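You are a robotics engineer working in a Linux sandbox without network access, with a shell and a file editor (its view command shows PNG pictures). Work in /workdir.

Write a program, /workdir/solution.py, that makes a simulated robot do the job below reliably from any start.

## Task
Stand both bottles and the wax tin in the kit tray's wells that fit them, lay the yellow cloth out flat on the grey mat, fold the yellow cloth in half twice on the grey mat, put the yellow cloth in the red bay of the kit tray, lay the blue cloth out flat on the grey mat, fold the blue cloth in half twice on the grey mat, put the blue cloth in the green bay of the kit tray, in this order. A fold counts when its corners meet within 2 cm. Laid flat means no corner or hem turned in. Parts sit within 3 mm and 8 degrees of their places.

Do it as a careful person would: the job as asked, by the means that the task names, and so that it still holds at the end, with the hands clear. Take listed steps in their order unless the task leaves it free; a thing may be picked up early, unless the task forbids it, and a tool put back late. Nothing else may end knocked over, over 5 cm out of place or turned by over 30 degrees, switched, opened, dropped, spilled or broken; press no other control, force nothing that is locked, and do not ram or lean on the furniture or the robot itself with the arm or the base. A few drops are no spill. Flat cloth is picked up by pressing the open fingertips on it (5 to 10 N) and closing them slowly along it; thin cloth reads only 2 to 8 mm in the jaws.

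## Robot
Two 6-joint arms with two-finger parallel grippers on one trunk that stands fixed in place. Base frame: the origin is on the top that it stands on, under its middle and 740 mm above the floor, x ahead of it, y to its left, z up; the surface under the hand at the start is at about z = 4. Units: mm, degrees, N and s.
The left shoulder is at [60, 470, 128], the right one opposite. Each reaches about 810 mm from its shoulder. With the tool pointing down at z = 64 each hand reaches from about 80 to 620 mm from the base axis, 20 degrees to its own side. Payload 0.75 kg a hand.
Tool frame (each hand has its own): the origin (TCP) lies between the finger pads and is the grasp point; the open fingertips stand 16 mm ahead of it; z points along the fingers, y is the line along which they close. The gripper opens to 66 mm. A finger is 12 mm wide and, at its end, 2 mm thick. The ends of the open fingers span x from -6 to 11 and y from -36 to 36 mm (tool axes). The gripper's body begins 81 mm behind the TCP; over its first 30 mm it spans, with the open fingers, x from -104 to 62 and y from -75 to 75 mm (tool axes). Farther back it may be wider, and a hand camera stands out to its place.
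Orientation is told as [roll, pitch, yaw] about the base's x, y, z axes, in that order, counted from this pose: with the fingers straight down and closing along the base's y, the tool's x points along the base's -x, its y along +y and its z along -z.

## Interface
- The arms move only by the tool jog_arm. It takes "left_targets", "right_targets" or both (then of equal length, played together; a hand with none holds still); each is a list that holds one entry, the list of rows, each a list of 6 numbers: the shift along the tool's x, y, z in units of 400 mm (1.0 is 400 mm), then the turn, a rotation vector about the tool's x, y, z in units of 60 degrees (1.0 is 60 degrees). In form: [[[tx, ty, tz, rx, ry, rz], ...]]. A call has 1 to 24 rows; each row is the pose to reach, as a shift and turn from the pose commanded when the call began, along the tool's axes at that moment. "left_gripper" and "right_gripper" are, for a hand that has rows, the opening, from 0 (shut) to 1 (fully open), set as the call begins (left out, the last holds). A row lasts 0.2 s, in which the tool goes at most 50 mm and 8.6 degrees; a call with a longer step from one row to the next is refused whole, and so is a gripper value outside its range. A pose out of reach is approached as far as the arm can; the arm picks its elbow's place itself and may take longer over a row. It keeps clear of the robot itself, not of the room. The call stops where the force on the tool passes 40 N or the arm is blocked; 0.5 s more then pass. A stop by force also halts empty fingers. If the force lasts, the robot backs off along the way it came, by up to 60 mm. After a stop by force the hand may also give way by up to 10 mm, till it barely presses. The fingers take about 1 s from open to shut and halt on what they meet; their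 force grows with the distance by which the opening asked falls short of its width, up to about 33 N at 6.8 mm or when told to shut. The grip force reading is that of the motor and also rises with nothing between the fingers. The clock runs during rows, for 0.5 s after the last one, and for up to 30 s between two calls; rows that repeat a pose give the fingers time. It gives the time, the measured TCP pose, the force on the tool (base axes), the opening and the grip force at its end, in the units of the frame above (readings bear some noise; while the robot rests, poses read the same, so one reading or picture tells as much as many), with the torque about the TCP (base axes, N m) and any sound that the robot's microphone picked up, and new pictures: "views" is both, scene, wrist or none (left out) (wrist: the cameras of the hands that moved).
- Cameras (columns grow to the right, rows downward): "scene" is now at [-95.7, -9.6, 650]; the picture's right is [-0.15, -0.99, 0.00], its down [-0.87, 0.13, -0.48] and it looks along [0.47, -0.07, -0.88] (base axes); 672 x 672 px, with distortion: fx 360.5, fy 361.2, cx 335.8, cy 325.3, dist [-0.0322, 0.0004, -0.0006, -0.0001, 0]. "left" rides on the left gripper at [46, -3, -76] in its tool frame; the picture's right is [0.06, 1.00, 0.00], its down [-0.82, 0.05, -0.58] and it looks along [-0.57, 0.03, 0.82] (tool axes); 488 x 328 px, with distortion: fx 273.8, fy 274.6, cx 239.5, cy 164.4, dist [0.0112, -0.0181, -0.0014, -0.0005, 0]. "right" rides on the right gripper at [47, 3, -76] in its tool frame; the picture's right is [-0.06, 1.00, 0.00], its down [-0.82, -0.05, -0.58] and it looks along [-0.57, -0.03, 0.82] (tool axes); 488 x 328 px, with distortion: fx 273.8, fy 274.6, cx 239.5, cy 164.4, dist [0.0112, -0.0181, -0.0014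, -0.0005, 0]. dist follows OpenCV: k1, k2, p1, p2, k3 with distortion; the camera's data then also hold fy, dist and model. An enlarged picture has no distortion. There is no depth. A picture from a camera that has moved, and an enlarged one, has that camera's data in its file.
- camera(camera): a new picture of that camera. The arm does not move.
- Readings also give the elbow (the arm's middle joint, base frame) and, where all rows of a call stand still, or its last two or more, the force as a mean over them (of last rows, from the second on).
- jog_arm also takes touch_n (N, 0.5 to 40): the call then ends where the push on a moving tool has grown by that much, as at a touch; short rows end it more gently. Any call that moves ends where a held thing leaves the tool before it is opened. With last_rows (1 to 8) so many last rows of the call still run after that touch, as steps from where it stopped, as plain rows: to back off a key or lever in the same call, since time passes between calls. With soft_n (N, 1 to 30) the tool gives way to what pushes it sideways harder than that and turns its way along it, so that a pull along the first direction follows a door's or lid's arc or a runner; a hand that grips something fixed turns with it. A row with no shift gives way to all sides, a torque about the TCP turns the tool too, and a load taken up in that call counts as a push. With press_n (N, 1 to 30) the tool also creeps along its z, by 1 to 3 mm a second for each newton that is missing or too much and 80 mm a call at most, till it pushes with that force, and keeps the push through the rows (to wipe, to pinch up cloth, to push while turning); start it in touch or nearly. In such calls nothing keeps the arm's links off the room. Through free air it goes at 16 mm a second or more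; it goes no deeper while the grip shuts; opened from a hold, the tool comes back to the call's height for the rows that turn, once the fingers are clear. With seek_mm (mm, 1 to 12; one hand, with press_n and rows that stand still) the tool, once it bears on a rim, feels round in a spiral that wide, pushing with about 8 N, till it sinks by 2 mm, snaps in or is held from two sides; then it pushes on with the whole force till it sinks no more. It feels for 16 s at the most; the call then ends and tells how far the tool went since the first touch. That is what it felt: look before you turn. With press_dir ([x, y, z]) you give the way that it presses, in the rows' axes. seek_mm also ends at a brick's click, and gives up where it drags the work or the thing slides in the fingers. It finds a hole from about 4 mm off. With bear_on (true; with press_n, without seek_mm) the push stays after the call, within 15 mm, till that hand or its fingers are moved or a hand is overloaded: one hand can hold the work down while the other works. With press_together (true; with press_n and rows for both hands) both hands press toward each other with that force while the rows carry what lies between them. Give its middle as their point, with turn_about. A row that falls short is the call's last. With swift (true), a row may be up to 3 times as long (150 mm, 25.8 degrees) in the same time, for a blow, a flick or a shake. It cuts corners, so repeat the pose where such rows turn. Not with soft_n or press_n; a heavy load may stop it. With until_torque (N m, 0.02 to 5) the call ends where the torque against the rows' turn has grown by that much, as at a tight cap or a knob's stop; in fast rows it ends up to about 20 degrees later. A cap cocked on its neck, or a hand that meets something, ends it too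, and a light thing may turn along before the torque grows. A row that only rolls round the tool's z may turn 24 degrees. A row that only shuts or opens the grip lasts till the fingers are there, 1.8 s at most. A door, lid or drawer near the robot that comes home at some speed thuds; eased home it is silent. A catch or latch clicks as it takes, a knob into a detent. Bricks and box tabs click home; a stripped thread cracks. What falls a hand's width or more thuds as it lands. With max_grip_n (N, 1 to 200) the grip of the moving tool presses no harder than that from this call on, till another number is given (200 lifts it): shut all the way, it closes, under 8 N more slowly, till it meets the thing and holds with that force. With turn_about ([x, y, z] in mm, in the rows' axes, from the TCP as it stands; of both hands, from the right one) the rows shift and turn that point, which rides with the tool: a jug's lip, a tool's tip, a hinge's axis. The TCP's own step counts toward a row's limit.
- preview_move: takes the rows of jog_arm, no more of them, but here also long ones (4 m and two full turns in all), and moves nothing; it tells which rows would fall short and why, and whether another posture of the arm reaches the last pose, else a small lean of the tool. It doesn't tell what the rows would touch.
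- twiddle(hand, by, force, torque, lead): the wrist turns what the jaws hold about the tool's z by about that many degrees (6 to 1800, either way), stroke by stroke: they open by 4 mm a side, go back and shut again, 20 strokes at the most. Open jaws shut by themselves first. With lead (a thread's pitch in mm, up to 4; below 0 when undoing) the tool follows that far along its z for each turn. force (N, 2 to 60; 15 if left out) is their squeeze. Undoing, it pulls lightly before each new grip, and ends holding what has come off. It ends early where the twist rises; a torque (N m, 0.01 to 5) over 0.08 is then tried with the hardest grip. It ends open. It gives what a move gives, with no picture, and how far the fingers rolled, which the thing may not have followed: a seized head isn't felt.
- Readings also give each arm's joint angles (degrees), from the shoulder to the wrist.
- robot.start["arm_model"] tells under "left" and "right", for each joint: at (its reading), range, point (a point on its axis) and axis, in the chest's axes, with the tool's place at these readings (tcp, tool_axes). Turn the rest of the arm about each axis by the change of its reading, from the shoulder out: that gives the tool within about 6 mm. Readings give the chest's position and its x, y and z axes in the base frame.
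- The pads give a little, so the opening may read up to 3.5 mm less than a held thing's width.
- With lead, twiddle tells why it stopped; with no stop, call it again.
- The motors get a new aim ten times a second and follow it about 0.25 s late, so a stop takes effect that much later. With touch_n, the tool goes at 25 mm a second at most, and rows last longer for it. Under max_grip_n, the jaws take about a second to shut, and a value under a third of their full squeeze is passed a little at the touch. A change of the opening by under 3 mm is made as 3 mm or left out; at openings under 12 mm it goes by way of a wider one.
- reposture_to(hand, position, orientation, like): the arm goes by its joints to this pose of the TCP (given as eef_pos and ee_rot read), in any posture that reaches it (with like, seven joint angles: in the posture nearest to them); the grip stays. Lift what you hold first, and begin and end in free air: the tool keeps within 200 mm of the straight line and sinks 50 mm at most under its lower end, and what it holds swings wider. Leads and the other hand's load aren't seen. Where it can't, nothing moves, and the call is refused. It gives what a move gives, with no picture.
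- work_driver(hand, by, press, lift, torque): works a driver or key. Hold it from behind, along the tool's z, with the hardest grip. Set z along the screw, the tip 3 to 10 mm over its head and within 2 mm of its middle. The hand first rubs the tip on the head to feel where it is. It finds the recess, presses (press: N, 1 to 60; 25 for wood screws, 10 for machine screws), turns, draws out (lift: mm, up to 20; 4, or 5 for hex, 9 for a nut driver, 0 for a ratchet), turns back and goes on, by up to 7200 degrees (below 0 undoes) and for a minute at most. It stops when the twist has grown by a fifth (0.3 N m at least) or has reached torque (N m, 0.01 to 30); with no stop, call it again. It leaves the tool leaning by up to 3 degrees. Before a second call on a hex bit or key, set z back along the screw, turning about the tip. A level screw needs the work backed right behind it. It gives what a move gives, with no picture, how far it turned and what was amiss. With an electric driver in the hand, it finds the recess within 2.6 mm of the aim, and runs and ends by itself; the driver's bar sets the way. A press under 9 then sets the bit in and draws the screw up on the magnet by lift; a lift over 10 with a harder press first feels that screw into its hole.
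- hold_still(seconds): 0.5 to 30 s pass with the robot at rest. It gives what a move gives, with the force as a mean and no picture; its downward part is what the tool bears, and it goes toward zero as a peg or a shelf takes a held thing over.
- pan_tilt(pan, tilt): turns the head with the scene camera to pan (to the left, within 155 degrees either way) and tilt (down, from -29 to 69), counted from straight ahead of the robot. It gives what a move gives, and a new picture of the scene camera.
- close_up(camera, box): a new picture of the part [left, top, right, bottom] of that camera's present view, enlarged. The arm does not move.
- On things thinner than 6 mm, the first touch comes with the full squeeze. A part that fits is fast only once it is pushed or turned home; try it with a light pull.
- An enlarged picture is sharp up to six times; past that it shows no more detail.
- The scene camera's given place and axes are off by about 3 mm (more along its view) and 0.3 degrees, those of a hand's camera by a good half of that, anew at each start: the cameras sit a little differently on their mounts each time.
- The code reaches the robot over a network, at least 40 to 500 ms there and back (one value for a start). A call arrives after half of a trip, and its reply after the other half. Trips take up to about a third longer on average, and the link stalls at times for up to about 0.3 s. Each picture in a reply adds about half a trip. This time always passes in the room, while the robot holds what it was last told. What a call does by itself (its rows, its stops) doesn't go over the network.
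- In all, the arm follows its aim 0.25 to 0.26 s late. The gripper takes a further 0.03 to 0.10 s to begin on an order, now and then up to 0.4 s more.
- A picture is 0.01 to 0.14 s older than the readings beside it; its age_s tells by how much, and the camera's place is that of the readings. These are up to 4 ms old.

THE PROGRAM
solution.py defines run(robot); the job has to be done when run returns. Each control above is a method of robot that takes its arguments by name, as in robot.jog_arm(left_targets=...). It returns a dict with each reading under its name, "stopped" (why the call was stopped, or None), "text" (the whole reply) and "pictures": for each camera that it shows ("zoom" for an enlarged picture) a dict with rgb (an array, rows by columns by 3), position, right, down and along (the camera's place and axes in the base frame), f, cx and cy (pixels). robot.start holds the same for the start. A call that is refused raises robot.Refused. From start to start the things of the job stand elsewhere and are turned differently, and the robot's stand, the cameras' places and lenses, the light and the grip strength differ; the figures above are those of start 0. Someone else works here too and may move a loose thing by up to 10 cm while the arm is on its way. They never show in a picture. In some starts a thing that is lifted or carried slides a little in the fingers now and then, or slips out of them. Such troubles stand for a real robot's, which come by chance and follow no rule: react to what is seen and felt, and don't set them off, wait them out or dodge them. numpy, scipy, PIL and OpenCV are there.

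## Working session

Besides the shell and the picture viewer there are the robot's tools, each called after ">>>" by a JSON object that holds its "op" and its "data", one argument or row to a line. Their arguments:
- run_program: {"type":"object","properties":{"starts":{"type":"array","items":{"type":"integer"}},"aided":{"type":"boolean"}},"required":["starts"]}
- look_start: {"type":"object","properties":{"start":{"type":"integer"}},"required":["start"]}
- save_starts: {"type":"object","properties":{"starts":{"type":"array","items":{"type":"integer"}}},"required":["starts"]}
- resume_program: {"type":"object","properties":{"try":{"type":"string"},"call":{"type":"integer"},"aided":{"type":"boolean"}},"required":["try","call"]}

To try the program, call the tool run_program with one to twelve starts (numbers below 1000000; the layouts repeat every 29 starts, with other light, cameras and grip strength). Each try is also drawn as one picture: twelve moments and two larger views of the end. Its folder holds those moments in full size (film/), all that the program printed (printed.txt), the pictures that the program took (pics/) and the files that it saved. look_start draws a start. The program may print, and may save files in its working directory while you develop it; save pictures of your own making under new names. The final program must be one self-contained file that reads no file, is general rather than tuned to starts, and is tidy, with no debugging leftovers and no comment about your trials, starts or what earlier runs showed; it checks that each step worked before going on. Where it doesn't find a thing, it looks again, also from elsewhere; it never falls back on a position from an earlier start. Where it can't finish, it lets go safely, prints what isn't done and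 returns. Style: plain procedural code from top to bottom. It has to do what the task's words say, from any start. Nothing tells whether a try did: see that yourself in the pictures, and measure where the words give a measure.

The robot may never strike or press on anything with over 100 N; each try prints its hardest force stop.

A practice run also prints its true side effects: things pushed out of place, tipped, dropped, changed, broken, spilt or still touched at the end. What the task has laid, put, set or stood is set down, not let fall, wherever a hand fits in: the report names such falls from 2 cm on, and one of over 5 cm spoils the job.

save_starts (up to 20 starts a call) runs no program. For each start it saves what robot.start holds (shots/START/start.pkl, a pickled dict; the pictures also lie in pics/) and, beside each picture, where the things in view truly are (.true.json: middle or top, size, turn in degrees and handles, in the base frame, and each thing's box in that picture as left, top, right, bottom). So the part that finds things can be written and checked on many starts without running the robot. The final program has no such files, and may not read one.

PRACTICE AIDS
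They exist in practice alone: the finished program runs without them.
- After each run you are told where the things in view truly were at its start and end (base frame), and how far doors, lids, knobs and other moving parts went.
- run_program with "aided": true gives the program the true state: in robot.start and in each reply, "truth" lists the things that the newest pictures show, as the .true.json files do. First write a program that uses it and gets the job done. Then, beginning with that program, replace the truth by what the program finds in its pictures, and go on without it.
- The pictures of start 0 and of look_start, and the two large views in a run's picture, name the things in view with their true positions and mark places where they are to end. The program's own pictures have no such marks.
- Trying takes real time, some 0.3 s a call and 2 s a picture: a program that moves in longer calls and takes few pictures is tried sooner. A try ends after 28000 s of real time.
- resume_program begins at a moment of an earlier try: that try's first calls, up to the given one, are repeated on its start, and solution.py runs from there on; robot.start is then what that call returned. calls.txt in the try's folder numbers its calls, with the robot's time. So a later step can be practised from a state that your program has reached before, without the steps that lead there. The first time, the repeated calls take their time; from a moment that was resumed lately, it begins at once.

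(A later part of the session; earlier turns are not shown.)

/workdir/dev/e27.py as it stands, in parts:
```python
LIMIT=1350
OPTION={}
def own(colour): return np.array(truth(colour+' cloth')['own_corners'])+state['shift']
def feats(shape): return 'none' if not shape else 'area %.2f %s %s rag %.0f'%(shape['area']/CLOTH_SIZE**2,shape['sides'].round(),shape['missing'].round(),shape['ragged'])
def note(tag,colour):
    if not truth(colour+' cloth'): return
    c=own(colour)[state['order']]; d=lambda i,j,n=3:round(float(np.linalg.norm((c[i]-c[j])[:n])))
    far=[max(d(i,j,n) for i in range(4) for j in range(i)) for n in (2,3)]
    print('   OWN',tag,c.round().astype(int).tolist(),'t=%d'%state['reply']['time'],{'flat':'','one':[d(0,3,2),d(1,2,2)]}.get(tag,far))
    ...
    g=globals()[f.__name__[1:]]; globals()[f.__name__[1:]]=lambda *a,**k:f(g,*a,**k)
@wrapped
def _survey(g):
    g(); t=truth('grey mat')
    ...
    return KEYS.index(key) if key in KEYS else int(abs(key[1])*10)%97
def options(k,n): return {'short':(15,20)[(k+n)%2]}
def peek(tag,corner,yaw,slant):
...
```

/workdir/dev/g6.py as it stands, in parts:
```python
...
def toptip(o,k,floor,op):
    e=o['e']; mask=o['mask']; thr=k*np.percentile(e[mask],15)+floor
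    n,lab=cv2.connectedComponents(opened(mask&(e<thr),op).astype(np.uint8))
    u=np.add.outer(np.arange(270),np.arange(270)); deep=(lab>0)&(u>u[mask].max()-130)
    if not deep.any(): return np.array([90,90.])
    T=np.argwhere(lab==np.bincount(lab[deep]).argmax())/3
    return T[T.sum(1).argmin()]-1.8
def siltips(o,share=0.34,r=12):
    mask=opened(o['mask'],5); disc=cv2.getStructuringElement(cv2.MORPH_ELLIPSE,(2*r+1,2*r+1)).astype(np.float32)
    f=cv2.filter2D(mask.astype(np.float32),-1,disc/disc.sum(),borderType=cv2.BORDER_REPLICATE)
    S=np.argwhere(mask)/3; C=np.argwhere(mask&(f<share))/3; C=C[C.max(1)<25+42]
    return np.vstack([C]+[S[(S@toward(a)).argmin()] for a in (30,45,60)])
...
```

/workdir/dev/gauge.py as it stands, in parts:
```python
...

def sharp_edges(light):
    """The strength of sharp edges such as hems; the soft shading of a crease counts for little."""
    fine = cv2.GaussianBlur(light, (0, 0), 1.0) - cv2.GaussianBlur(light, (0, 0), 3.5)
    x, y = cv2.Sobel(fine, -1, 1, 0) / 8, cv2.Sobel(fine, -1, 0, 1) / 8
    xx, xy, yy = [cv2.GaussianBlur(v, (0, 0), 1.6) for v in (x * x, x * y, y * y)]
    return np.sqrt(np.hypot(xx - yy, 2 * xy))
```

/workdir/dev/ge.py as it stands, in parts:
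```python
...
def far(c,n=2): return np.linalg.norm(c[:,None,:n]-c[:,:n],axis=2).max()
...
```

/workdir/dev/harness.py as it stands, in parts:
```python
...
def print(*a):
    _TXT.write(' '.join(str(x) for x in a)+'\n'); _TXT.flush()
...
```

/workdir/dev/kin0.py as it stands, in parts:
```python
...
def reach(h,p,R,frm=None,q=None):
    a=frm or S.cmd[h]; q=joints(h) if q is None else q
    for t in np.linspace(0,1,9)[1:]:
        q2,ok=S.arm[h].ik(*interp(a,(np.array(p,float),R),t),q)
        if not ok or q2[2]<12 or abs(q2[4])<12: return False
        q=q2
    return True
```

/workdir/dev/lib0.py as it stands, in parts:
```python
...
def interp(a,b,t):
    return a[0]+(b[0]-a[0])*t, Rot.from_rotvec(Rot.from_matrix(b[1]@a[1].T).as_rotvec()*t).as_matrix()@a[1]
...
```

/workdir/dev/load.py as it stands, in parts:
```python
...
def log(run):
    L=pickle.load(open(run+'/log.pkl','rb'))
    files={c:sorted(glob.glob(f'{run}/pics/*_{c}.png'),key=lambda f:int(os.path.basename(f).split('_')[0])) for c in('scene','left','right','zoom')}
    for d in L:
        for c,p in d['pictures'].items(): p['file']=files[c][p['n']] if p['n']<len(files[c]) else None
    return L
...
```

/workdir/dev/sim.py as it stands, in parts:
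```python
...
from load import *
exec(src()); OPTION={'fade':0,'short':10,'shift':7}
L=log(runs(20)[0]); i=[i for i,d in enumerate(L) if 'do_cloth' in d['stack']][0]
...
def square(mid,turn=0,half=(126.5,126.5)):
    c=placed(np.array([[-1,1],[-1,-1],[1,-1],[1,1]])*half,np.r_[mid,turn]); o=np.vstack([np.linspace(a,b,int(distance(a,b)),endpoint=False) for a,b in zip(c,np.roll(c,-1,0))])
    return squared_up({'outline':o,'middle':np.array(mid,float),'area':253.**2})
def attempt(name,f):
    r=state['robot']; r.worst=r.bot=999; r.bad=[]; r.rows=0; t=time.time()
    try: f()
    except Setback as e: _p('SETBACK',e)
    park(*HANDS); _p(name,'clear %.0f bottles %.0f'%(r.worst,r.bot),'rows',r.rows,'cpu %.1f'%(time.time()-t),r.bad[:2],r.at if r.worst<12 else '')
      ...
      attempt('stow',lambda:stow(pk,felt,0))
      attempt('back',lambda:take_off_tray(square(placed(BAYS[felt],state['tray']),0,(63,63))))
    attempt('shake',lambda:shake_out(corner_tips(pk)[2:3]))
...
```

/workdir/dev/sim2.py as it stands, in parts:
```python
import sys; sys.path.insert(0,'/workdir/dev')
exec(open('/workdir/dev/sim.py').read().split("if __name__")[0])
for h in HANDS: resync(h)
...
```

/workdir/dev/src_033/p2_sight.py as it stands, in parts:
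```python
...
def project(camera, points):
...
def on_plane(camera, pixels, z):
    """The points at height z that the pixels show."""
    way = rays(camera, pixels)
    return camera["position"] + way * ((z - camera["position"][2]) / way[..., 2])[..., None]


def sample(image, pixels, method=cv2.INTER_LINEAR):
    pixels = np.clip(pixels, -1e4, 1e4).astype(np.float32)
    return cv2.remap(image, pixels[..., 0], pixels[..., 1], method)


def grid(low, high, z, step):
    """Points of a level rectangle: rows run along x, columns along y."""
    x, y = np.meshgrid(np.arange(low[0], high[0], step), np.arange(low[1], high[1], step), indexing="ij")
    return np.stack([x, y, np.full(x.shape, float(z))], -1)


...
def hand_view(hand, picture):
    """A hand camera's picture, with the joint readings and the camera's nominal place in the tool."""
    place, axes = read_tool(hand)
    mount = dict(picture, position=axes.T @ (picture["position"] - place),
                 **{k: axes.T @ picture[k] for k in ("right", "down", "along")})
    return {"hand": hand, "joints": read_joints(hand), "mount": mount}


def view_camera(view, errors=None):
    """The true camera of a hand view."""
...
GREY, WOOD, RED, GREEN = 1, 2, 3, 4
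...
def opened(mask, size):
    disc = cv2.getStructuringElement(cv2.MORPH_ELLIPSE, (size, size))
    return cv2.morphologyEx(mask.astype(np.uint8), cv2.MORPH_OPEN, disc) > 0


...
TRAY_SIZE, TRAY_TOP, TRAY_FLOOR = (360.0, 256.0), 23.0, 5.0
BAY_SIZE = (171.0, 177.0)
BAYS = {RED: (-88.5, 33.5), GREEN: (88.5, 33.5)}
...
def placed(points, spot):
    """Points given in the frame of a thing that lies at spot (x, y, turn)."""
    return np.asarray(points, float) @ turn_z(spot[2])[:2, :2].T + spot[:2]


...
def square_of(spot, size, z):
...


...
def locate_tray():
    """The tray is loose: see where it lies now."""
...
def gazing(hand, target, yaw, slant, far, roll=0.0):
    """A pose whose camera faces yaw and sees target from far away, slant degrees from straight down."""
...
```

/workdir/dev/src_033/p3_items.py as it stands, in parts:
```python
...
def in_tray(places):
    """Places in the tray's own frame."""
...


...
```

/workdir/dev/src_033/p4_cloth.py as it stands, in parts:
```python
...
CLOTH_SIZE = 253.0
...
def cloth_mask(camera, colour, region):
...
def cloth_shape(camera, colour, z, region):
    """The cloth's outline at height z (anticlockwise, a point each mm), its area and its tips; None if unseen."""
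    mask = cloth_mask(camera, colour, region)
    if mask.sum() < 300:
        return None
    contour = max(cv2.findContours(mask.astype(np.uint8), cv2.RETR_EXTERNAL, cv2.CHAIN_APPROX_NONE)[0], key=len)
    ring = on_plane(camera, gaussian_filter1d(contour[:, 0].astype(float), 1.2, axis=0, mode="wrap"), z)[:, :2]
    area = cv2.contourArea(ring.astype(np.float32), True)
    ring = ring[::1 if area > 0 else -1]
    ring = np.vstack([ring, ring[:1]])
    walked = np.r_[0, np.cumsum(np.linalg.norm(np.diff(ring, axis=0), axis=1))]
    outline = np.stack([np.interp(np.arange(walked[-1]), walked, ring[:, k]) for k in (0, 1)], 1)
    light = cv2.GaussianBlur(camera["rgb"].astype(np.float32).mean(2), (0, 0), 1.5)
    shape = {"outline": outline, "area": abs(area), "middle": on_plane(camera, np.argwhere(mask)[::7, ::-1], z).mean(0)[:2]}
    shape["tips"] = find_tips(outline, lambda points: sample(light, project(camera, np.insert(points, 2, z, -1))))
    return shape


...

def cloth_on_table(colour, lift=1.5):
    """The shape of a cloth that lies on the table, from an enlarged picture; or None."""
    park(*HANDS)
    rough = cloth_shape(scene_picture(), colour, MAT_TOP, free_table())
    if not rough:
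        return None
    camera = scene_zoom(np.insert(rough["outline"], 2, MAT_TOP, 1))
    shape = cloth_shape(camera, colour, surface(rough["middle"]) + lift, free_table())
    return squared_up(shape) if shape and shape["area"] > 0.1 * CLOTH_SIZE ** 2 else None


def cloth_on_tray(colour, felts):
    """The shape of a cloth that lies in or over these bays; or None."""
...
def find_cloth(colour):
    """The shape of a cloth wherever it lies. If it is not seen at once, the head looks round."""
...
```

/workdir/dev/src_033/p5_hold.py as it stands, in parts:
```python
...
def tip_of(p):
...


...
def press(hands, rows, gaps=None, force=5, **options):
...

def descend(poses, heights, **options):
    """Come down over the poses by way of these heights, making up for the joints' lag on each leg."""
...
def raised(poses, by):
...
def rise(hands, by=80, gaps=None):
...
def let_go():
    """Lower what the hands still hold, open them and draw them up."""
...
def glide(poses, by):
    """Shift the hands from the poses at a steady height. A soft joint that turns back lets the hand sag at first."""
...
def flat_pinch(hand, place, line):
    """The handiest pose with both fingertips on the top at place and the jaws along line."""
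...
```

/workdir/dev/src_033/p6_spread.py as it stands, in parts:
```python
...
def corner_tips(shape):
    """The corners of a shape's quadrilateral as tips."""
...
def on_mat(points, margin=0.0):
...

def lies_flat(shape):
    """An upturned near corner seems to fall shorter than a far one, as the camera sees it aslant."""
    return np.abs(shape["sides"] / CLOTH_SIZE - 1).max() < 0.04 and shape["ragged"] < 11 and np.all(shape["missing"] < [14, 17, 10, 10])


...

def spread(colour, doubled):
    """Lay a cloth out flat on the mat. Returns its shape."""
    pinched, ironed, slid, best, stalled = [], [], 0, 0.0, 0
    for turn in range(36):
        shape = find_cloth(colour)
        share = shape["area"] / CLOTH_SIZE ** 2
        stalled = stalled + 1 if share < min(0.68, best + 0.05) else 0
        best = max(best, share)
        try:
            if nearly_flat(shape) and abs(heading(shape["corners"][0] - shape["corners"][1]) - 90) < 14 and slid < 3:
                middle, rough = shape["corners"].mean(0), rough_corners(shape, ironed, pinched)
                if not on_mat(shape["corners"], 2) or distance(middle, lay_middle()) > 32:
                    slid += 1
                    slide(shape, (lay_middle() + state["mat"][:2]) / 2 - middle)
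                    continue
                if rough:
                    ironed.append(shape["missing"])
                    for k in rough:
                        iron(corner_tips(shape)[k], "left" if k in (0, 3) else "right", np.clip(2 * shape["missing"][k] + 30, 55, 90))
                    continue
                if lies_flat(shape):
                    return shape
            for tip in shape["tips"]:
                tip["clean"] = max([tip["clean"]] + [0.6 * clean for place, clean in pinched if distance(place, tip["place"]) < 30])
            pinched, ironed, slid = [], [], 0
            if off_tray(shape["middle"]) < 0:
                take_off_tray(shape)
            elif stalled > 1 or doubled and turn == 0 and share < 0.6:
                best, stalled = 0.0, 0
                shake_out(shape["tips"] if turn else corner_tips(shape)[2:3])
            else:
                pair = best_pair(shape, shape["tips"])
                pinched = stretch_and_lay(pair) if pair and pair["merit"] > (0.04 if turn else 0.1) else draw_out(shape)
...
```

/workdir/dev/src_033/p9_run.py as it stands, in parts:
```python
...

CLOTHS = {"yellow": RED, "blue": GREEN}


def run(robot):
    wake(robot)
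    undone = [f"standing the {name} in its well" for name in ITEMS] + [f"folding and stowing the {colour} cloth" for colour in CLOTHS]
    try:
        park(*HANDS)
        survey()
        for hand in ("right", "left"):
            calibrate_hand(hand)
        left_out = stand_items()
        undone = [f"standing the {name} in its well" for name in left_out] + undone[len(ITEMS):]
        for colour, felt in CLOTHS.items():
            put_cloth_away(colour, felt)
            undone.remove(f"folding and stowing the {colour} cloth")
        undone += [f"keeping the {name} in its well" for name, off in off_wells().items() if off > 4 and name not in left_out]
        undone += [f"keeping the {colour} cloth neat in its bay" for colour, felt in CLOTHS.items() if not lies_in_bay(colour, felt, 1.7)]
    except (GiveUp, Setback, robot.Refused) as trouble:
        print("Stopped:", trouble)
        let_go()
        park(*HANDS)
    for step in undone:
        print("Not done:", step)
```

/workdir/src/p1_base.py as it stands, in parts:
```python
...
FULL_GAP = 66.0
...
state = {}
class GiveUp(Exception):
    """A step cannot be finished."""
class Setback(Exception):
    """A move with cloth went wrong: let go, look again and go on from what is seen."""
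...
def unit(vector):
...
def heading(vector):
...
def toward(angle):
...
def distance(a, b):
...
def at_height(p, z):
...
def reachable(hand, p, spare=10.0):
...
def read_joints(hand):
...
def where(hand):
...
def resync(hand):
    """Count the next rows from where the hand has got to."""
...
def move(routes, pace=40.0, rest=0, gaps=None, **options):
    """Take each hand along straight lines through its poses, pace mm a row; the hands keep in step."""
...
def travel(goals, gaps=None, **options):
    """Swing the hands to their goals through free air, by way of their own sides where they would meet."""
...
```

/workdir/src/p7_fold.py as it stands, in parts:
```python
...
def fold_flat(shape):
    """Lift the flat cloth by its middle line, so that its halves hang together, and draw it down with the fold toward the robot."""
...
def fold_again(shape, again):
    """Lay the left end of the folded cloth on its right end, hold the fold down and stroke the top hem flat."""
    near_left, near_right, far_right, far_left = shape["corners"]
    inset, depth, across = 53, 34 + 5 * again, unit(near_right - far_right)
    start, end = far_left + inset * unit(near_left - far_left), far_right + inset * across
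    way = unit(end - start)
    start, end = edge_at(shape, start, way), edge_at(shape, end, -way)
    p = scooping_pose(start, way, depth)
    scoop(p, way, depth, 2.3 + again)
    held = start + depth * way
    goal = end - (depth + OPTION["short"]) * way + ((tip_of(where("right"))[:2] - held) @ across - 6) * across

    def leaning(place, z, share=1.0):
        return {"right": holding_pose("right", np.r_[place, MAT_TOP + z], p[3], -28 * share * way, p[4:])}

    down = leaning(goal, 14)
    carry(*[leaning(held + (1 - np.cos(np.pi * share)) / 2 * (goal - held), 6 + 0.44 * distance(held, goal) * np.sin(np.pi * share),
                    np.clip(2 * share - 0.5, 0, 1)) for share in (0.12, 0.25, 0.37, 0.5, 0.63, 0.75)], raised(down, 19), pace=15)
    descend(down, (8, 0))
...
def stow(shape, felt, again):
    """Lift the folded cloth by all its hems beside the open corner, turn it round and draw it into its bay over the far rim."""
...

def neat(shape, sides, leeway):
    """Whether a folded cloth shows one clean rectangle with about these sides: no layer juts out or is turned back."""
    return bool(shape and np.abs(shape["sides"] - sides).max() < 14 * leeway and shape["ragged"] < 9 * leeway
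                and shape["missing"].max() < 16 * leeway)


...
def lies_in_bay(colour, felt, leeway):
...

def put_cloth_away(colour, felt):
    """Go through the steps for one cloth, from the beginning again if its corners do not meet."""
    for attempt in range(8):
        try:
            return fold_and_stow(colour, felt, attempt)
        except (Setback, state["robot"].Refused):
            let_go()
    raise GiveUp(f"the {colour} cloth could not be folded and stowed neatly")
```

```bash
cd /workdir; cat > dev/g7.py <<'E'
import sys; sys.path.insert(0,'/workdir/dev')
from g6 import *
import collections
G=collections.OrderedDict()
for o in P:
    o['g']=far(np.vstack([siltips(o),toptip(o,0,.010,9)])); o['tt']=toptip(o,0,.010,9)-25
    G.setdefault(o['id'],{}).setdefault(o['tag']+o['kind'][0],o)
rows=[]
for k,d in G.items():
    if not k.startswith(tuple(sys.argv[1].split(','))) or 'twos' not in d: continue
    t=d['twos']; sh=t['shape']; ov=(t['one']['corners'][2]-sh['corners'][2]); c=t['c']
    s='%-8s two %2d/%2d ovtrue %3d ov %3d,%3d gs%2d gw%2d rag%2d side%2d miss%2d'%(k,far(c),far(c,3),c[0,1]-c[1:,1].min(),*ov,t['g'],d['twow']['g'] if 'twow' in d and k[:2]!='33' else -1,sh['ragged'],np.abs(sh['sides']-128).max(),sh['missing'].max())
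    b=d.get('bays')
    if b: sh=b['shape']; s+=' | bay %2d/%2d i%2d g%2d top %3d,%3d rag%2d %s miss%2d'%(far(b['c']),far(b['c'],3),far(b['q']),b['g'],*b['tt'],sh['ragged'],sh['sides'].round().astype(int),sh['missing'].max())
    rows.append((b['g'] if b else 99,s))
for _,s in sorted(rows): print(s)
E
python3 dev/g7.py 32,33,34
```

```text
33.40.1  two 17/23 ovtrue  13 ov   7,  6 gs 2 gw-1 rag 1 side 3 miss 5 | bay 32/33 i26 g 1 top  -5, -5 rag 4 [117 130 140 120] miss11
34.74.2  two  7/10 ovtrue   7 ov  11,  2 gs 1 gw 8 rag 3 side 9 miss 3 | bay 13/13 i13 g 3 top   4, -1 rag 3 [ 94 121 139 125] miss10
33.58.4  two  8/12 ovtrue   4 ov   1,  3 gs 1 gw-1 rag 2 side 6 miss 5 | bay 25/26 i18 g 3 top   2, -1 rag 4 [ 94 126 141 130] miss 8
33.37.3  two 21/25 ovtrue  21 ov   5,  7 gs 7 gw-1 rag 3 side 5 miss 5 | bay 35/38 i26 g 4 top   2,  1 rag 6 [124 127 133 122] miss 4
33.40.2  two 11/12 ovtrue   4 ov  -7, -3 gs 1 gw-1 rag 3 side12 miss 6 | bay 16/20 i12 g 6 top   2,  4 rag 4 [120 130 131 120] miss 4
33.38.2  two 10/10 ovtrue   9 ov   0,  5 gs 1 gw-1 rag 2 side 7 miss 8 | bay 20/24 i20 g 8 top   2,  2 rag 3 [118 133 132 111] miss 3
34.79.2  two 12/17 ovtrue  12 ov   0,  2 gs12 gw13 rag 1 side 6 miss 5 | bay 20/24 i19 g 8 top   8,  3 rag 2 [119 139 127 142] miss 7
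33.58.2  two  8/14 ovtrue   0 ov   2,  0 gs 4 gw-1 rag 1 side 9 miss 5 | bay 15/18 i17 g 9 top   2, 10 rag 4 [123 133 136 119] miss 6
34.71.3  two 18/21 ovtrue  11 ov   8,  7 gs 9 gw17 rag 2 side 5 miss 3 | bay 21/23 i19 g 9 top   3,  6 rag 2 [116 137 137 119] miss 7
33.58.1  two 16/28 ovtrue   6 ov  -4, -4 gs23 gw-1 rag 1 side11 miss 8 | bay 14/19 i11 g11 top   9, -3 rag 1 [122 126 135 121] miss 5
34.72.1  two 14/18 ovtrue  -8 ov   0, -1 gs 9 gw21 rag 1 side 6 miss 4 | bay  6/15 i12 g11 top  11,  3 rag 1 [116 139 145 109] miss 2
33.62.2  two 15/20 ovtrue  14 ov   3,  9 gs 9 gw-1 rag 1 side 4 miss 6 | bay 11/20 i13 g12 top   6,  9 rag 5 [118 125 131 120] miss 4
34.70.1  two 17/21 ovtrue  10 ov   6, 10 gs 2 gw19 rag 1 side 2 miss 4 | bay 27/35 i21 g12 top   5,  1 rag 4 [130 126 128 116] miss 9
33.36.3  two 15/22 ovtrue   3 ov  -4, -4 gs 1 gw-1 rag 2 side12 miss 6 | bay 14/14 i14 g13 top  13,  0 rag 1 [119 125 135 124] miss 6
34.75.1  two 22/22 ovtrue  10 ov   4,  2 gs 1 gw20 rag 1 side 3 miss 5 | bay 17/21 i14 g13 top   9,  2 rag 4 [120 141 131 110] miss 5
34.77.2  two 15/22 ovtrue   9 ov  12, 10 gs 3 gw19 rag 1 side 2 miss 3 | bay 19/27 i21 g14 top  12,  3 rag 8 [121 134 130 116] miss 4
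34.75.2  two 10/10 ovtrue   5 ov   6,  0 gs 2 gw 8 rag 1 side 4 miss 2 | bay 11/17 i14 g16 top   4,  4 rag 3 [126 131 132 119] miss 7
32.21.1  two 16/24 ovtrue   8 ov   7,  2 gs 3 gw-1 rag 3 side 7 miss 6 | bay 18/26 i23 g16 top   4,  4 rag 6 [123 129 130 112] miss 5
32.23.1  two 29/35 ovtrue  16 ov   9,  8 gs19 gw-1 rag 3 side 4 miss 9 | bay 22/26 i24 g17 top  17,  8 rag 3 [130 131 133 120] miss 7
32.19.1  two 14/23 ovtrue   5 ov   7,  6 gs 5 gw-1 rag 1 side 3 miss 5 | bay 21/27 i30 g17 top  16,  4 rag 3 [124 130 131 117] miss 2
34.71.1  two 21/21 ovtrue   5 ov  -1,  4 gs 1 gw19 rag 4 side 5 miss 4 | bay 22/22 i21 g18 top  16,  0 rag 4 [120 139 140 123] miss 6
32.20.2  two 25/28 ovtrue   7 ov   5,  2 gs 1 gw-1 rag 2 side17 miss15 | bay 22/25 i28 g18 top   9, 13 rag 3 [126 127 132 129] miss10
34.74.1  two 13/15 ovtrue   7 ov   6,  5 gs14 gw20 rag 2 side 3 miss 2 | bay 12/23 i20 g18 top  13,  4 rag 4 [128 133 131 106] miss 7
33.60.4  two 26/27 ovtrue  25 ov   4, 14 gs 2 gw-1 rag 2 side 5 miss 7 | bay 27/31 i32 g19 top   1, 11 rag 2 [106 125 139 117] miss 7
33.39.1  two 26/26 ovtrue  17 ov   7, 12 gs 6 gw-1 rag 2 side 5 miss 6 | bay 36/36 i36 g19 top  14,  7 rag 4 [ 96 126 143 125] miss 8
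34.80.2  two 17/17 ovtrue   5 ov   2,  1 gs16 gw15 rag 2 side 6 miss 6 | bay 22/26 i23 g20 top  21, -1 rag 2 [128 132 132 128] miss 8
33.39.2  two  7/15 ovtrue   2 ov   0,  2 gs 7 gw-1 rag 1 side 5 miss 4 | bay 10/26 i22 g20 top  12,  5 rag 3 [124 134 133 109] miss 5
34.77.3  two 23/25 ovtrue -15 ov  -1,  0 gs25 gw28 rag 3 side 9 miss 8 | bay 15/18 i18 g20 top  25,  0 rag 8 [105 140 144 118] miss 4
32.15.1  two 25/28 ovtrue  12 ov   5, 13 gs19 gw-1 rag 3 side 8 miss 9 | bay 25/26 i25 g21 top   4, 14 rag 2 [132 136 129 125] miss11
33.63.1  two  9/18 ovtrue   5 ov   5,  4 gs 1 gw-1 rag 2 side 6 miss 6 | bay 21/33 i24 g21 top   9,  0 rag 6 [110 126 134 114] miss 8
34.73.1  two 23/24 ovtrue  22 ov   1, 16 gs21 gw27 rag 3 side 7 miss15 | bay 21/28 i21 g21 top  25, -2 rag 2 [137 131 133 114] miss 5
33.40.3  two 25/25 ovtrue  17 ov   6, 13 gs23 gw-1 rag 3 side 3 miss 8 | bay 25/25 i22 g22 top   3, 12 rag 8 [121 149 142 105] miss 5
34.76.2  two 13/21 ovtrue  -2 ov   3,  0 gs 2 gw22 rag 2 side 5 miss 2 | bay 10/22 i24 g22 top  15, 10 rag 2 [127 137 131 112] miss 5
32.15.3  two 18/18 ovtrue   6 ov   9,  0 gs12 gw-1 rag 2 side 6 miss 5 | bay 21/24 i21 g22 top   0,  5 rag 3 [124 138 131 115] miss 7
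34.71.2  two  8/14 ovtrue   1 ov  -7,  0 gs 1 gw11 rag 2 side12 miss11 | bay 49/49 i48 g22 top  19, 19 rag11 [121 124 133 150] miss17
34.76.1  two 10/18 ovtrue  -1 ov   3,  1 gs 1 gw20 rag 2 side 6 miss 4 | bay 11/24 i20 g23 top  24, 15 rag 4 [126 134 134 107] miss13
34.75.4  two 22/24 ovtrue  21 ov   6, 15 gs12 gw28 rag 2 side 7 miss 7 | bay 20/31 i33 g23 top  17,  8 rag 3 [132 136 132 111] miss 9
34.80.1  two 14/23 ovtrue   6 ov   3,  2 gs 0 gw25 rag 2 side 5 miss 5 | bay 21/33 i32 g24 top  28, -5 rag 2 [120 135 135 100] miss 7
33.61.2  two 25/25 ovtrue  21 ov   5, 10 gs 1 gw-1 rag 3 side 8 miss12 | bay 36/36 i36 g26 top  11,  0 rag 7 [121 128 142 121] miss11
34.74.3  two 19/22 ovtrue   8 ov   6,  2 gs 2 gw26 rag 1 side 5 miss 4 | bay 19/27 i29 g27 top  30,  8 rag 2 [129 142 149 114] miss 5
32.16.2  two 20/21 ovtrue   6 ov   3,  4 gs22 gw-1 rag 2 side10 miss 9 | bay 29/32 i28 g29 top   0, 18 rag13 [113 126 135 126] miss 8
34.81.1  two 30/30 ovtrue  -1 ov  -6, -2 gs19 gw 3 rag 1 side10 miss11 | bay 32/33 i34 g31 top  37, -2 rag 7 [135 134 139 119] miss 9
34.72.3  two 26/28 ovtrue  -5 ov   7,  0 gs 3 gw33 rag 2 side12 miss 4 | bay 24/32 i39 g31 top  21, 15 rag 6 [131 128 129 113] miss 6
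32.17.1  two 27/31 ovtrue  15 ov   3,  5 gs28 gw-1 rag 5 side 7 miss13 | bay 40/42 i44 g33 top   8, 22 rag 8 [127 138 130 126] miss11
34.79.3  two 19/20 ovtrue   8 ov   8, 10 gs14 gw25 rag 2 side10 miss 6 | bay 23/27 i32 g34 top  34,  4 rag 5 [143 135 143 109] miss15
34.77.1  two 16/20 ovtrue   3 ov   6,  0 gs20 gw22 rag 2 side 8 miss 2 | bay 45/46 i44 g45 top  38, 11 rag13 [133 127 134 140] miss12
34.73.2  two 24/27 ovtrue   9 ov  -3,  0 gs19 gw17 rag 2 side10 miss12 | bay 42/42 i43 g47 top  48,  2 rag 9 [147 142 124 131] miss17
32.13.1  two 48/50 ovtrue  23 ov   0, 19 gs52 gw-1 rag18 side18 miss24
33.37.2  two 18/26 ovtrue  17 ov   7,  8 gs 3 gw-1 rag 1 side 3 miss 4
33.38.3  two 24/29 ovtrue  10 ov   5,  5 gs15 gw-1 rag 3 side 7 miss10
33.59.2  two 19/24 ovtrue   3 ov   7,  3 gs 5 gw-1 rag 5 side 8 miss 5
33.60.1  two 35/35 ovtrue  34 ov   9, 22 gs16 gw-1 rag 4 side 7 miss 7
33.60.2  two  7/10 ovtrue   6 ov   5,  4 gs 2 gw-1 rag 1 side 5 miss 3
33.61.1  two 15/18 ovtrue  15 ov   0,  8 gs 1 gw-1 rag13 side10 miss14
33.62.1  two 38/38 ovtrue  26 ov   0, 13 gs10 gw-1 rag18 side 8 miss19
33.64.1  two 30/30 ovtrue   6 ov  -5, -3 gs 0 gw-1 rag 3 side16 miss 8
34.72.2  two 42/49 ovtrue   1 ov   5,  1 gs 5 gw20 rag 2 side 5 miss 4
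```

```bash
cd /workdir; cp -r src dev/src_034; python3 - <<'E'
def rep(f,a,b):
    s=open(f).read(); assert s.count(a)==1,(f,a,s.count(a)); open(f,'w').write(s.replace(a,b))
def tail(f,a,b):
    s=open(f).read(); assert s.count(a)==1,(f,a); open(f,'w').write(s[:s.index(a)]+b)
f='src/p4_cloth.py'
rep(f,'''    shape = {"outline": outline, "area": abs(area), "middle": on_plane(camera, np.argwhere(mask)[::7, ::-1], z).mean(0)[:2]}
''','''    shape = {"camera": camera, "outline": outline, "area": abs(area),
             "middle": on_plane(camera, np.argwhere(mask)[::7, ::-1], z).mean(0)[:2]}
''')
rep(f,'''def cloth_on_table(''','''def sharp_edges(light):
    """The strength of sharp edges such as hems. The soft shading of a crease counts for little."""
    fine = cv2.GaussianBlur(light, (0, 0), 1.0) - cv2.GaussianBlur(light, (0, 0), 3.5)
    x, y = cv2.Sobel(fine, -1, 1, 0) / 8, cv2.Sobel(fine, -1, 0, 1) / 8
    xx, xy, yy = [cv2.GaussianBlur(product, (0, 0), 1.6) for product in (x * x, x * y, y * y)]
    return np.sqrt(np.hypot(xx - yy, 2 * xy))


def corner_spread(camera, colour, tip):
    """How far apart the layers' corners lie at a folded cloth's open corner.

    The top layer is the part that no hem cuts off from the inside; the lower layers show as tips of the outline.
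    """
    spot, dots = np.r_[tip["place"], heading(tip["inward"]) - 45], 3
    points = grid((-25, -25), (65, 65), 12, 1 / dots)
    local = points[..., :2].copy()
    points[..., :2] = placed(local, spot)
    pixels, depth = project(camera, points), local.sum(2)
    cloth = cloth_mask(camera, colour, square_of(np.r_[placed([20, 20], spot), spot[2]], (100, 100), 12))
    cloth = opened(sample(cloth.astype(np.uint8), pixels, cv2.INTER_NEAREST), 5)
    hems = sharp_edges(np.log(sample(camera["rgb"].max(2).astype(np.float32), pixels) + 12)) > 0.01
    parts = cv2.connectedComponents(opened(cloth & ~hems, 9).astype(np.uint8))[1]
    inside = parts[(parts > 0) & (depth > depth[cloth].max(initial=0) - 43)]
    if not len(inside):
        return CLOTH_SIZE
    top, outline = local[parts == np.bincount(inside).argmax()], local[cloth]
    disc = cv2.getStructuringElement(cv2.MORPH_ELLIPSE, (8 * dots + 1, 8 * dots + 1)).astype(np.float32)
    pointed = cloth & (cv2.filter2D(cloth.astype(np.float32), -1, disc / disc.sum()) < 0.34) & (local.max(2) < 42)
    corners = np.vstack([top[top.sum(1).argmin()] - 1.8, local[pointed]] + [outline[(outline @ toward(way)).argmin()] for way in (30, 45, 60)])
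    return np.linalg.norm(corners[:, None] - corners, axis=2).max()


def hand_zoom(place, yaw):
    """An enlarged picture of a place on the mat from the right hand's camera, which faces yaw; None if out of reach."""
    target = np.r_[place, 10]
    ways = [gazing("right", target, yaw + turn, slant, far) for far in (190, 215) for slant in (38, 30, 22) for turn in (0, -15, 15)]
    ways = [p for p in ways if reachable("right", p, 15) and tip_of(p)[2] > 45]
    if not ways:
        return None
    travel({"right": at_height(ways[0], max(ways[0][2], 110))}, {"right": FULL_GAP})
    resync("right")
    move({"right": ways[0]}, rest=1)
    camera = view_camera({"hand": "right", "joints": read_joints("right"), "mount": state["mount"]["right"]})
    whole = np.array(camera["rgb"].shape[1::-1])
    corner = np.clip(project(camera, target) - whole * [0.25, 0.3], 0, whole / 2 - 1)
    box = [int(v) for v in np.r_[corner, corner + whole / 2]]
    return view_camera(hand_view("right", state["robot"].close_up(camera="right", box=box)["pictures"]["zoom"]))


def cloth_on_table(''')
f='src/p6_spread.py'
rep(f,'''def lies_flat(shape):
    """An upturned near corner seems to fall shorter than a far one, as the camera sees it aslant."""
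    return np.abs(shape["sides"] / CLOTH_SIZE - 1).max() < 0.04 and shape["ragged"] < 11 and np.all(shape["missing"] < [14, 17, 10, 10])
''','''def lies_flat(shape, leeway):
    """An upturned near corner seems to fall shorter than a far one, as the camera sees it aslant."""
    return (np.abs(shape["sides"] / CLOTH_SIZE - 1).max() < 0.04 * leeway and shape["ragged"] < 11 * leeway
            and np.all(shape["missing"] / leeway < [14, 17, 10, 10]))
''')
rep(f,'''    pinched, ironed, slid, best, stalled = [], [], 0, 0.0, 0
    for turn in range(36):
        shape = find_cloth(colour)
        share = shape["area"] / CLOTH_SIZE ** 2
''','''    pinched, ironed, slid, share, best, stalled = [], [], 0, 0.0, 0.0, 0
    for turn in range(40):
        shape = find_cloth(colour)
        earlier, share = share, shape["area"] / CLOTH_SIZE ** 2
''')
rep(f,'if lies_flat(shape):','if lies_flat(shape, np.interp(turn, [7, 19], [1, 1.5])):')
rep(f,'''            for tip in shape["tips"]:
                tip["clean"] = max([tip["clean"]] + [0.6 * clean for place, clean in pinched if distance(place, tip["place"]) < 30])
''','''            rate_held_tips(shape["tips"], pinched, 0.7 < share < earlier + 0.06)
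''')
rep(f,'''def spread(''','''def rate_held_tips(tips, pinched, in_vain):
    """Tips that were just held are corners still, if creased ones. But where that was in vain, their hem has to hang free next."""
    for tip in tips:
        for place, clean in pinched:
            if in_vain and distance(place, tip["place"]) < 50:
                tip["clean"] = 0.0
            elif distance(place, tip["place"]) < 30:
                tip["clean"] = max(tip["clean"], 0.6 * clean)


def spread(''')
f='src/p7_fold.py'
rep(f,'(depth + OPTION["short"]) * way + ((tip_of(where("right"))[:2] - held) @ across - 6) * across','(depth + 18) * way + ((tip_of(where("right"))[:2] - held) @ across - 2) * across')
tail(f,'def neat(','''def smooth_corner(tip):
    """Stroke over the open corner of a cloth in its bay, just clear of the layers, and press it down."""
    inward = tip["inward"]
    stroking = raised({"right": flat_pinch("right", tip["place"] + 55 * inward, inward)}, TRAY_FLOOR + OPTION["high"])
    if travel(raised(stroking, 60), {"right": 16}):
        raise Setback("the way was blocked")
    descend(stroking, (20, 7, 0))
    glide(stroking, {"right": -38 * inward})
    press(["right"], 6, force=9)
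    rise(["right"], 70)


def see_folded(colour, folds, leeway):
    """The shape of a cloth that lies on the mat with so many folds: one clean rectangle, with no layer jutting out or turned back."""
    shape, sides = cloth_on_table(colour, 1 + 2 * folds), np.tile([CLOTH_SIZE / folds, CLOTH_SIZE / 2], 2) + 1.5
    if not (shape and np.abs(shape["sides"] - sides).max() < 14 * leeway and shape["ragged"] < 9 * leeway
            and shape["missing"].max() < 16 * leeway and on_mat(shape["corners"], -6 * leeway)):
        raise Setback("the fold is not even")
    return shape


def check_corners(colour, halved, quartered, leeway):
    """The corners of a twice folded cloth have to meet, and the upper layers must not overhang and hide the lower ones."""
    tip = corner_tips(quartered)[2]
    if (halved["corners"][2] - tip["place"]) @ unit(quartered["corners"][3] - tip["place"]) > 6 * leeway ** 2:
        raise Setback("the upper layers overhang")
    if corner_spread(hand_zoom(tip["place"], 135) or quartered["camera"], colour, tip) > 25 * leeway:
        raise Setback("the corners do not meet")


def see_stowed(colour, felt):
    """The open corner of a cloth that lies folded within its bay, and how far apart its layers' corners are."""
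    shape = cloth_on_tray(colour, [felt])
    if not (shape and abs(shape["area"] / CLOTH_SIZE ** 2 - 0.25) < 0.05 and shape["ragged"] < 14
            and np.all(np.abs(in_tray(shape["outline"]) - BAYS[felt]) < np.array(BAY_SIZE) / 2 + 3)):
        return None, CLOTH_SIZE
    tip = corner_tips(shape)[0]
    return tip, corner_spread(shape["camera"], colour, tip)


def fold_and_stow(colour, felt, doubled, leeway):
    """Spread, fold and stow a cloth. A step that goes wrong is tried again as long as the cloth still lies as it did."""
    fold_flat(spread(colour, doubled))
    for again in range(3):
        halved = see_folded(colour, 1, leeway)
        try:
            fold_again(halved, again)
            break
        except Setback:
            let_go()
    for again in range(3):
        quartered = see_folded(colour, 2, leeway)
        locate_tray()
        check_corners(colour, halved, quartered, leeway)
        try:
            stow(quartered, felt, again)
            break
        except Setback:
            let_go()
    tip, apart = see_stowed(colour, felt)
    for _ in range(2):
        if OPTION["least"] < apart < 36:
            smooth_corner(tip)
            tip, apart = see_stowed(colour, felt)
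    if apart > 17 * leeway:
        raise Setback("the cloth does not lie neatly in its bay")


def put_cloth_away(colour, felt, due):
    """Go through the steps for one cloth, from the beginning again if its corners do not meet. The checks ease as time runs short."""
    doubled = False
    while not doubled or state["reply"]["time"] < due:
        try:
            return fold_and_stow(colour, felt, doubled, np.interp(state["reply"]["time"], [due - 1300, due], [1, 1.8]))
        except (Setback, state["robot"].Refused):
            let_go()
        doubled = True
    raise GiveUp(f"the {colour} cloth could not be folded and stowed neatly")
''')
f='src/p9_run.py'
rep(f,'CLOTHS = {"yellow": RED, "blue": GREEN}','CLOTHS = {"yellow": RED, "blue": GREEN}\nDUE = {"yellow": 4400, "blue": 5300}')
rep(f,'put_cloth_away(colour, felt)','put_cloth_away(colour, felt, DUE[colour])')
rep(f,'if not lies_in_bay(colour, felt, 1.7)]','if see_stowed(colour, felt)[1] > 22]')
s=open('dev/e27.py').read()
s=s[:s.index('def options')]
a=s.index('@wrapped\ndef _neat'); b=s.index('@wrapped\ndef _let_go')
s=s[:a]+s[b:]+'''def options(k,n): return {'high':(11,16)[(k+n)%2],'least':-1}
def worst():
    c=own(state['colour'])[:,:2]; return np.linalg.norm(c[:,None]-c,axis=2).max()
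@wrapped
def _see_folded(g,colour,folds,leeway):
    tag=('one','two')[folds-1]
    try: shape=g(colour,folds,leeway*(1.3 if folds==2 else 1))
    except Setback: note(tag,colour); print('   NEAT',tag,False); raise
    note(tag,colour); print('   NEAT',tag,True,feats(shape)); return shape
@wrapped
def _corner_spread(g,*a):
    v=g(*a); print('   GAUGE %.0f'%v); return v
@wrapped
def _hand_zoom(g,*a):
    v=g(*a); print('   PEEK two' if v else '   NOPEEK'); return v
@wrapped
def _check_corners(g,colour,halved,quartered,leeway):
    print('   OVER %.0f'%(halved['corners'][2]-quartered['corners'][2])[1]); g(colour,halved,quartered,1.3)
@wrapped
def _see_stowed(g,colour,felt):
    v=g(colour,felt); note('bay',colour); return v
@wrapped
def _smooth_corner(g,tip):
    print('   TAMP',OPTION['high']); g(tip)
@wrapped
def _fold_and_stow(g,colour,felt,doubled,leeway):
    g(colour,felt,doubled,leeway) if colour=='blue' else None
    if colour=='blue': raise Setback('neatly')
    try: g(colour,felt,doubled,leeway)
    except Setback as e:
        if 'neatly' not in str(e) or worst()>45: raise
'''
open('dev/e28.py','w').write(s.replace('LIMIT=1350','LIMIT=1000'))
E
sed -i "s/OPTION={'fade':0,'short':10,'shift':7}/OPTION={'high':11,'least':10}/" dev/sim.py
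python3 - <<'E'
s=open('/workdir/dev/sim.py').read()
s=s.replace("      attempt('back'","      attempt('smooth',lambda:smooth_corner(corner_tips(square(placed(BAYS[felt],state['tray']),0,(63,63)))[0]))\n      attempt('back'")
open('/workdir/dev/sim.py','w').write(s)
E
python3 dev/sim.py | cut -c1-150 | grep  "^smooth\|^fold2\|SETB"; cat > dev/g8.py <<'E'
import sys,time; sys.path.insert(0,'/workdir/dev')
from ge import *
for o in D:
    if o['id'].startswith('34.7') and o['id'][4] in '0124' and (o['kind']=='wrist' or o['tag']=='bay'):
        t=time.time(); g=corner_spread(o['cam'],o['colour'],corner_tips(o['shape'])[o['j']]); print(o['id'],o['tag'],round(g),round(far(o['c'])),'%.2f'%(time.time()-t),'%.2f'%(o['shape']['area']/253**2),end=' | ')
print([round(o['shape']['area']/253**2,2) for o in D if o['tag']=='bay' and o['Z'] and far(o['c'])<23])
E
python3 dev/g8.py; dev/build.sh dev/keys.py dev/e28.py; sed -n '/def close_up/,+12p;/class/,+30p' dev/harness.py | head -60
```

```text
fold2 clear 5 bottles 119 rows 135 cpu 0.6 [('right', array([ 323., -153.,   32.,    2.,   19.,   20.]), array([-1., 18., 47.]), 277)] ['hold_down', '
smooth clear 511 bottles 64 rows 37 cpu 0.2 [] 
smooth clear 552 bottles 42 rows 41 cpu 0.2 [] 
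fold2 clear 16 bottles 129 rows 132 cpu 0.6 [] 
smooth clear 557 bottles 64 rows 33 cpu 0.1 [] 
smooth clear 588 bottles 42 rows 37 cpu 0.2 [] 
fold2 clear 16 bottles 128 rows 133 cpu 0.6 [] 
smooth clear 560 bottles 64 rows 33 cpu 0.1 [] 
smooth clear 600 bottles 42 rows 39 cpu 0.2 [] 
fold2 clear 16 bottles 119 rows 135 cpu 0.6 [] 
smooth clear 508 bottles 64 rows 37 cpu 0.1 [] 
smooth clear 541 bottles 42 rows 41 cpu 0.2 [] 
fold2 clear 16 bottles 117 rows 135 cpu 0.5 [] 
smooth clear 510 bottles 64 rows 37 cpu 0.1 [] 
smooth clear 526 bottles 42 rows 37 cpu 0.1 [] 
34.70.1 two 19 17 0.12 0.26 | 34.70.1 bay 13 28 0.22 0.24 | 34.71.1 two 20 21 0.09 0.26 | 34.71.1 bay 19 23 0.12 0.26 | 34.71.2 two 11 8 0.11 0.26 | 34.71.2 bay 23 49 0.15 0.26 | 34.71.3 two 18 18 0.09 0.26 | 34.71.3 bay 10 22 0.11 0.25 | 34.72.1 two 21 14 0.08 0.27 | 34.72.1 bay 12 6 0.11 0.25 | 34.72.2 two 20 43 0.10 0.26 | 34.72.3 two 34 26 0.10 0.26 | 34.72.3 bay 32 24 0.14 0.25 | 34.74.1 two 21 13 0.10 0.26 | 34.74.1 bay 19 12 0.14 0.24 | 34.74.2 two 9 7 0.09 0.26 | 34.74.2 bay 3 14 0.13 0.21 | 34.74.3 two 27 20 0.10 0.26 | 34.74.3 bay 28 19 0.14 0.28 | [0.25, 0.25, 0.26, 0.24, 0.26, 0.25, 0.25, 0.26, 0.24, 0.24, 0.24, 0.24, 0.25, 0.25, 0.25, 0.26, 0.25, 0.24, 0.24, 0.25, 0.23, 0.26, 0.25, 0.25, 0.26, 0.24, 0.21, 0.28, 0.24, 0.25, 0.25, 0.24, 0.25, 0.24, 0.24, 0.27, 0.23, 0.26]
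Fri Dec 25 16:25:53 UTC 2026
undefined: set()
unused: ['_survey', '_find_cloth', '_spread', '_fold_flat', '_fold_again', '_stow', '_pinch', '_let_go', '_off_wells', '_run', '_see_folded', '_corner_spread', '_hand_zoom', '_check_corners', '_see_stowed', '_smooth_corner', '_fold_and_stow', 'tell'] []
class _Spy:
    def __init__(s,r): s.r=r; s.start=r.start; s.Refused=r.Refused; _keep(r.start,'start',{})
    def __getattr__(s,name):
        def call(**kw):
            t=_tm.time(); r=getattr(s.r,name)(**kw); d=_keep(r,name,kw)
            line=f"#{len(_LOG)-1} {'>'.join(x for x in d['stack'][-5:] if x not in('follow',))} {name if name!='jog_arm' else ''} t={r.get('time')} w={_tm.time()-t:.0f}"
            line+=''.join(f" {c}:{p['n']}" for c,p in d['pictures'].items())
            if name=='jog_arm':
                old=state['reply']; state['reply']=r
                for h in HANDS:
                    if h+'_targets' in kw: line+=f" |{h[0]} n{len(kw[h+'_targets'][0])} {where(h)} F{r[h+'_ft_force']} g{r[h+'_finger_gap']}/{r[h+'_gripper_force']}"
                state['reply']=old
                if r['stopped']: line+=' STOP '+r['stopped'][:120]
            print(line)
            return r
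        return call
def tell(*names):
    for n in names:
        t=truth(n)
        if t: print('   TRUTH',n,t.get('own_corners',t.get('centre')),t.get('lies_open'),t.get('top_z',t.get('tilt')))
_inner=run
def run(robot):
    try: _inner(_Spy(robot))
    except Exception:
        print(_tb.format_exc()); _bi.print(_tb.format_exc()[-300:])
    finally: _pk.dump(_LOG,open('log.pkl','wb'))
```

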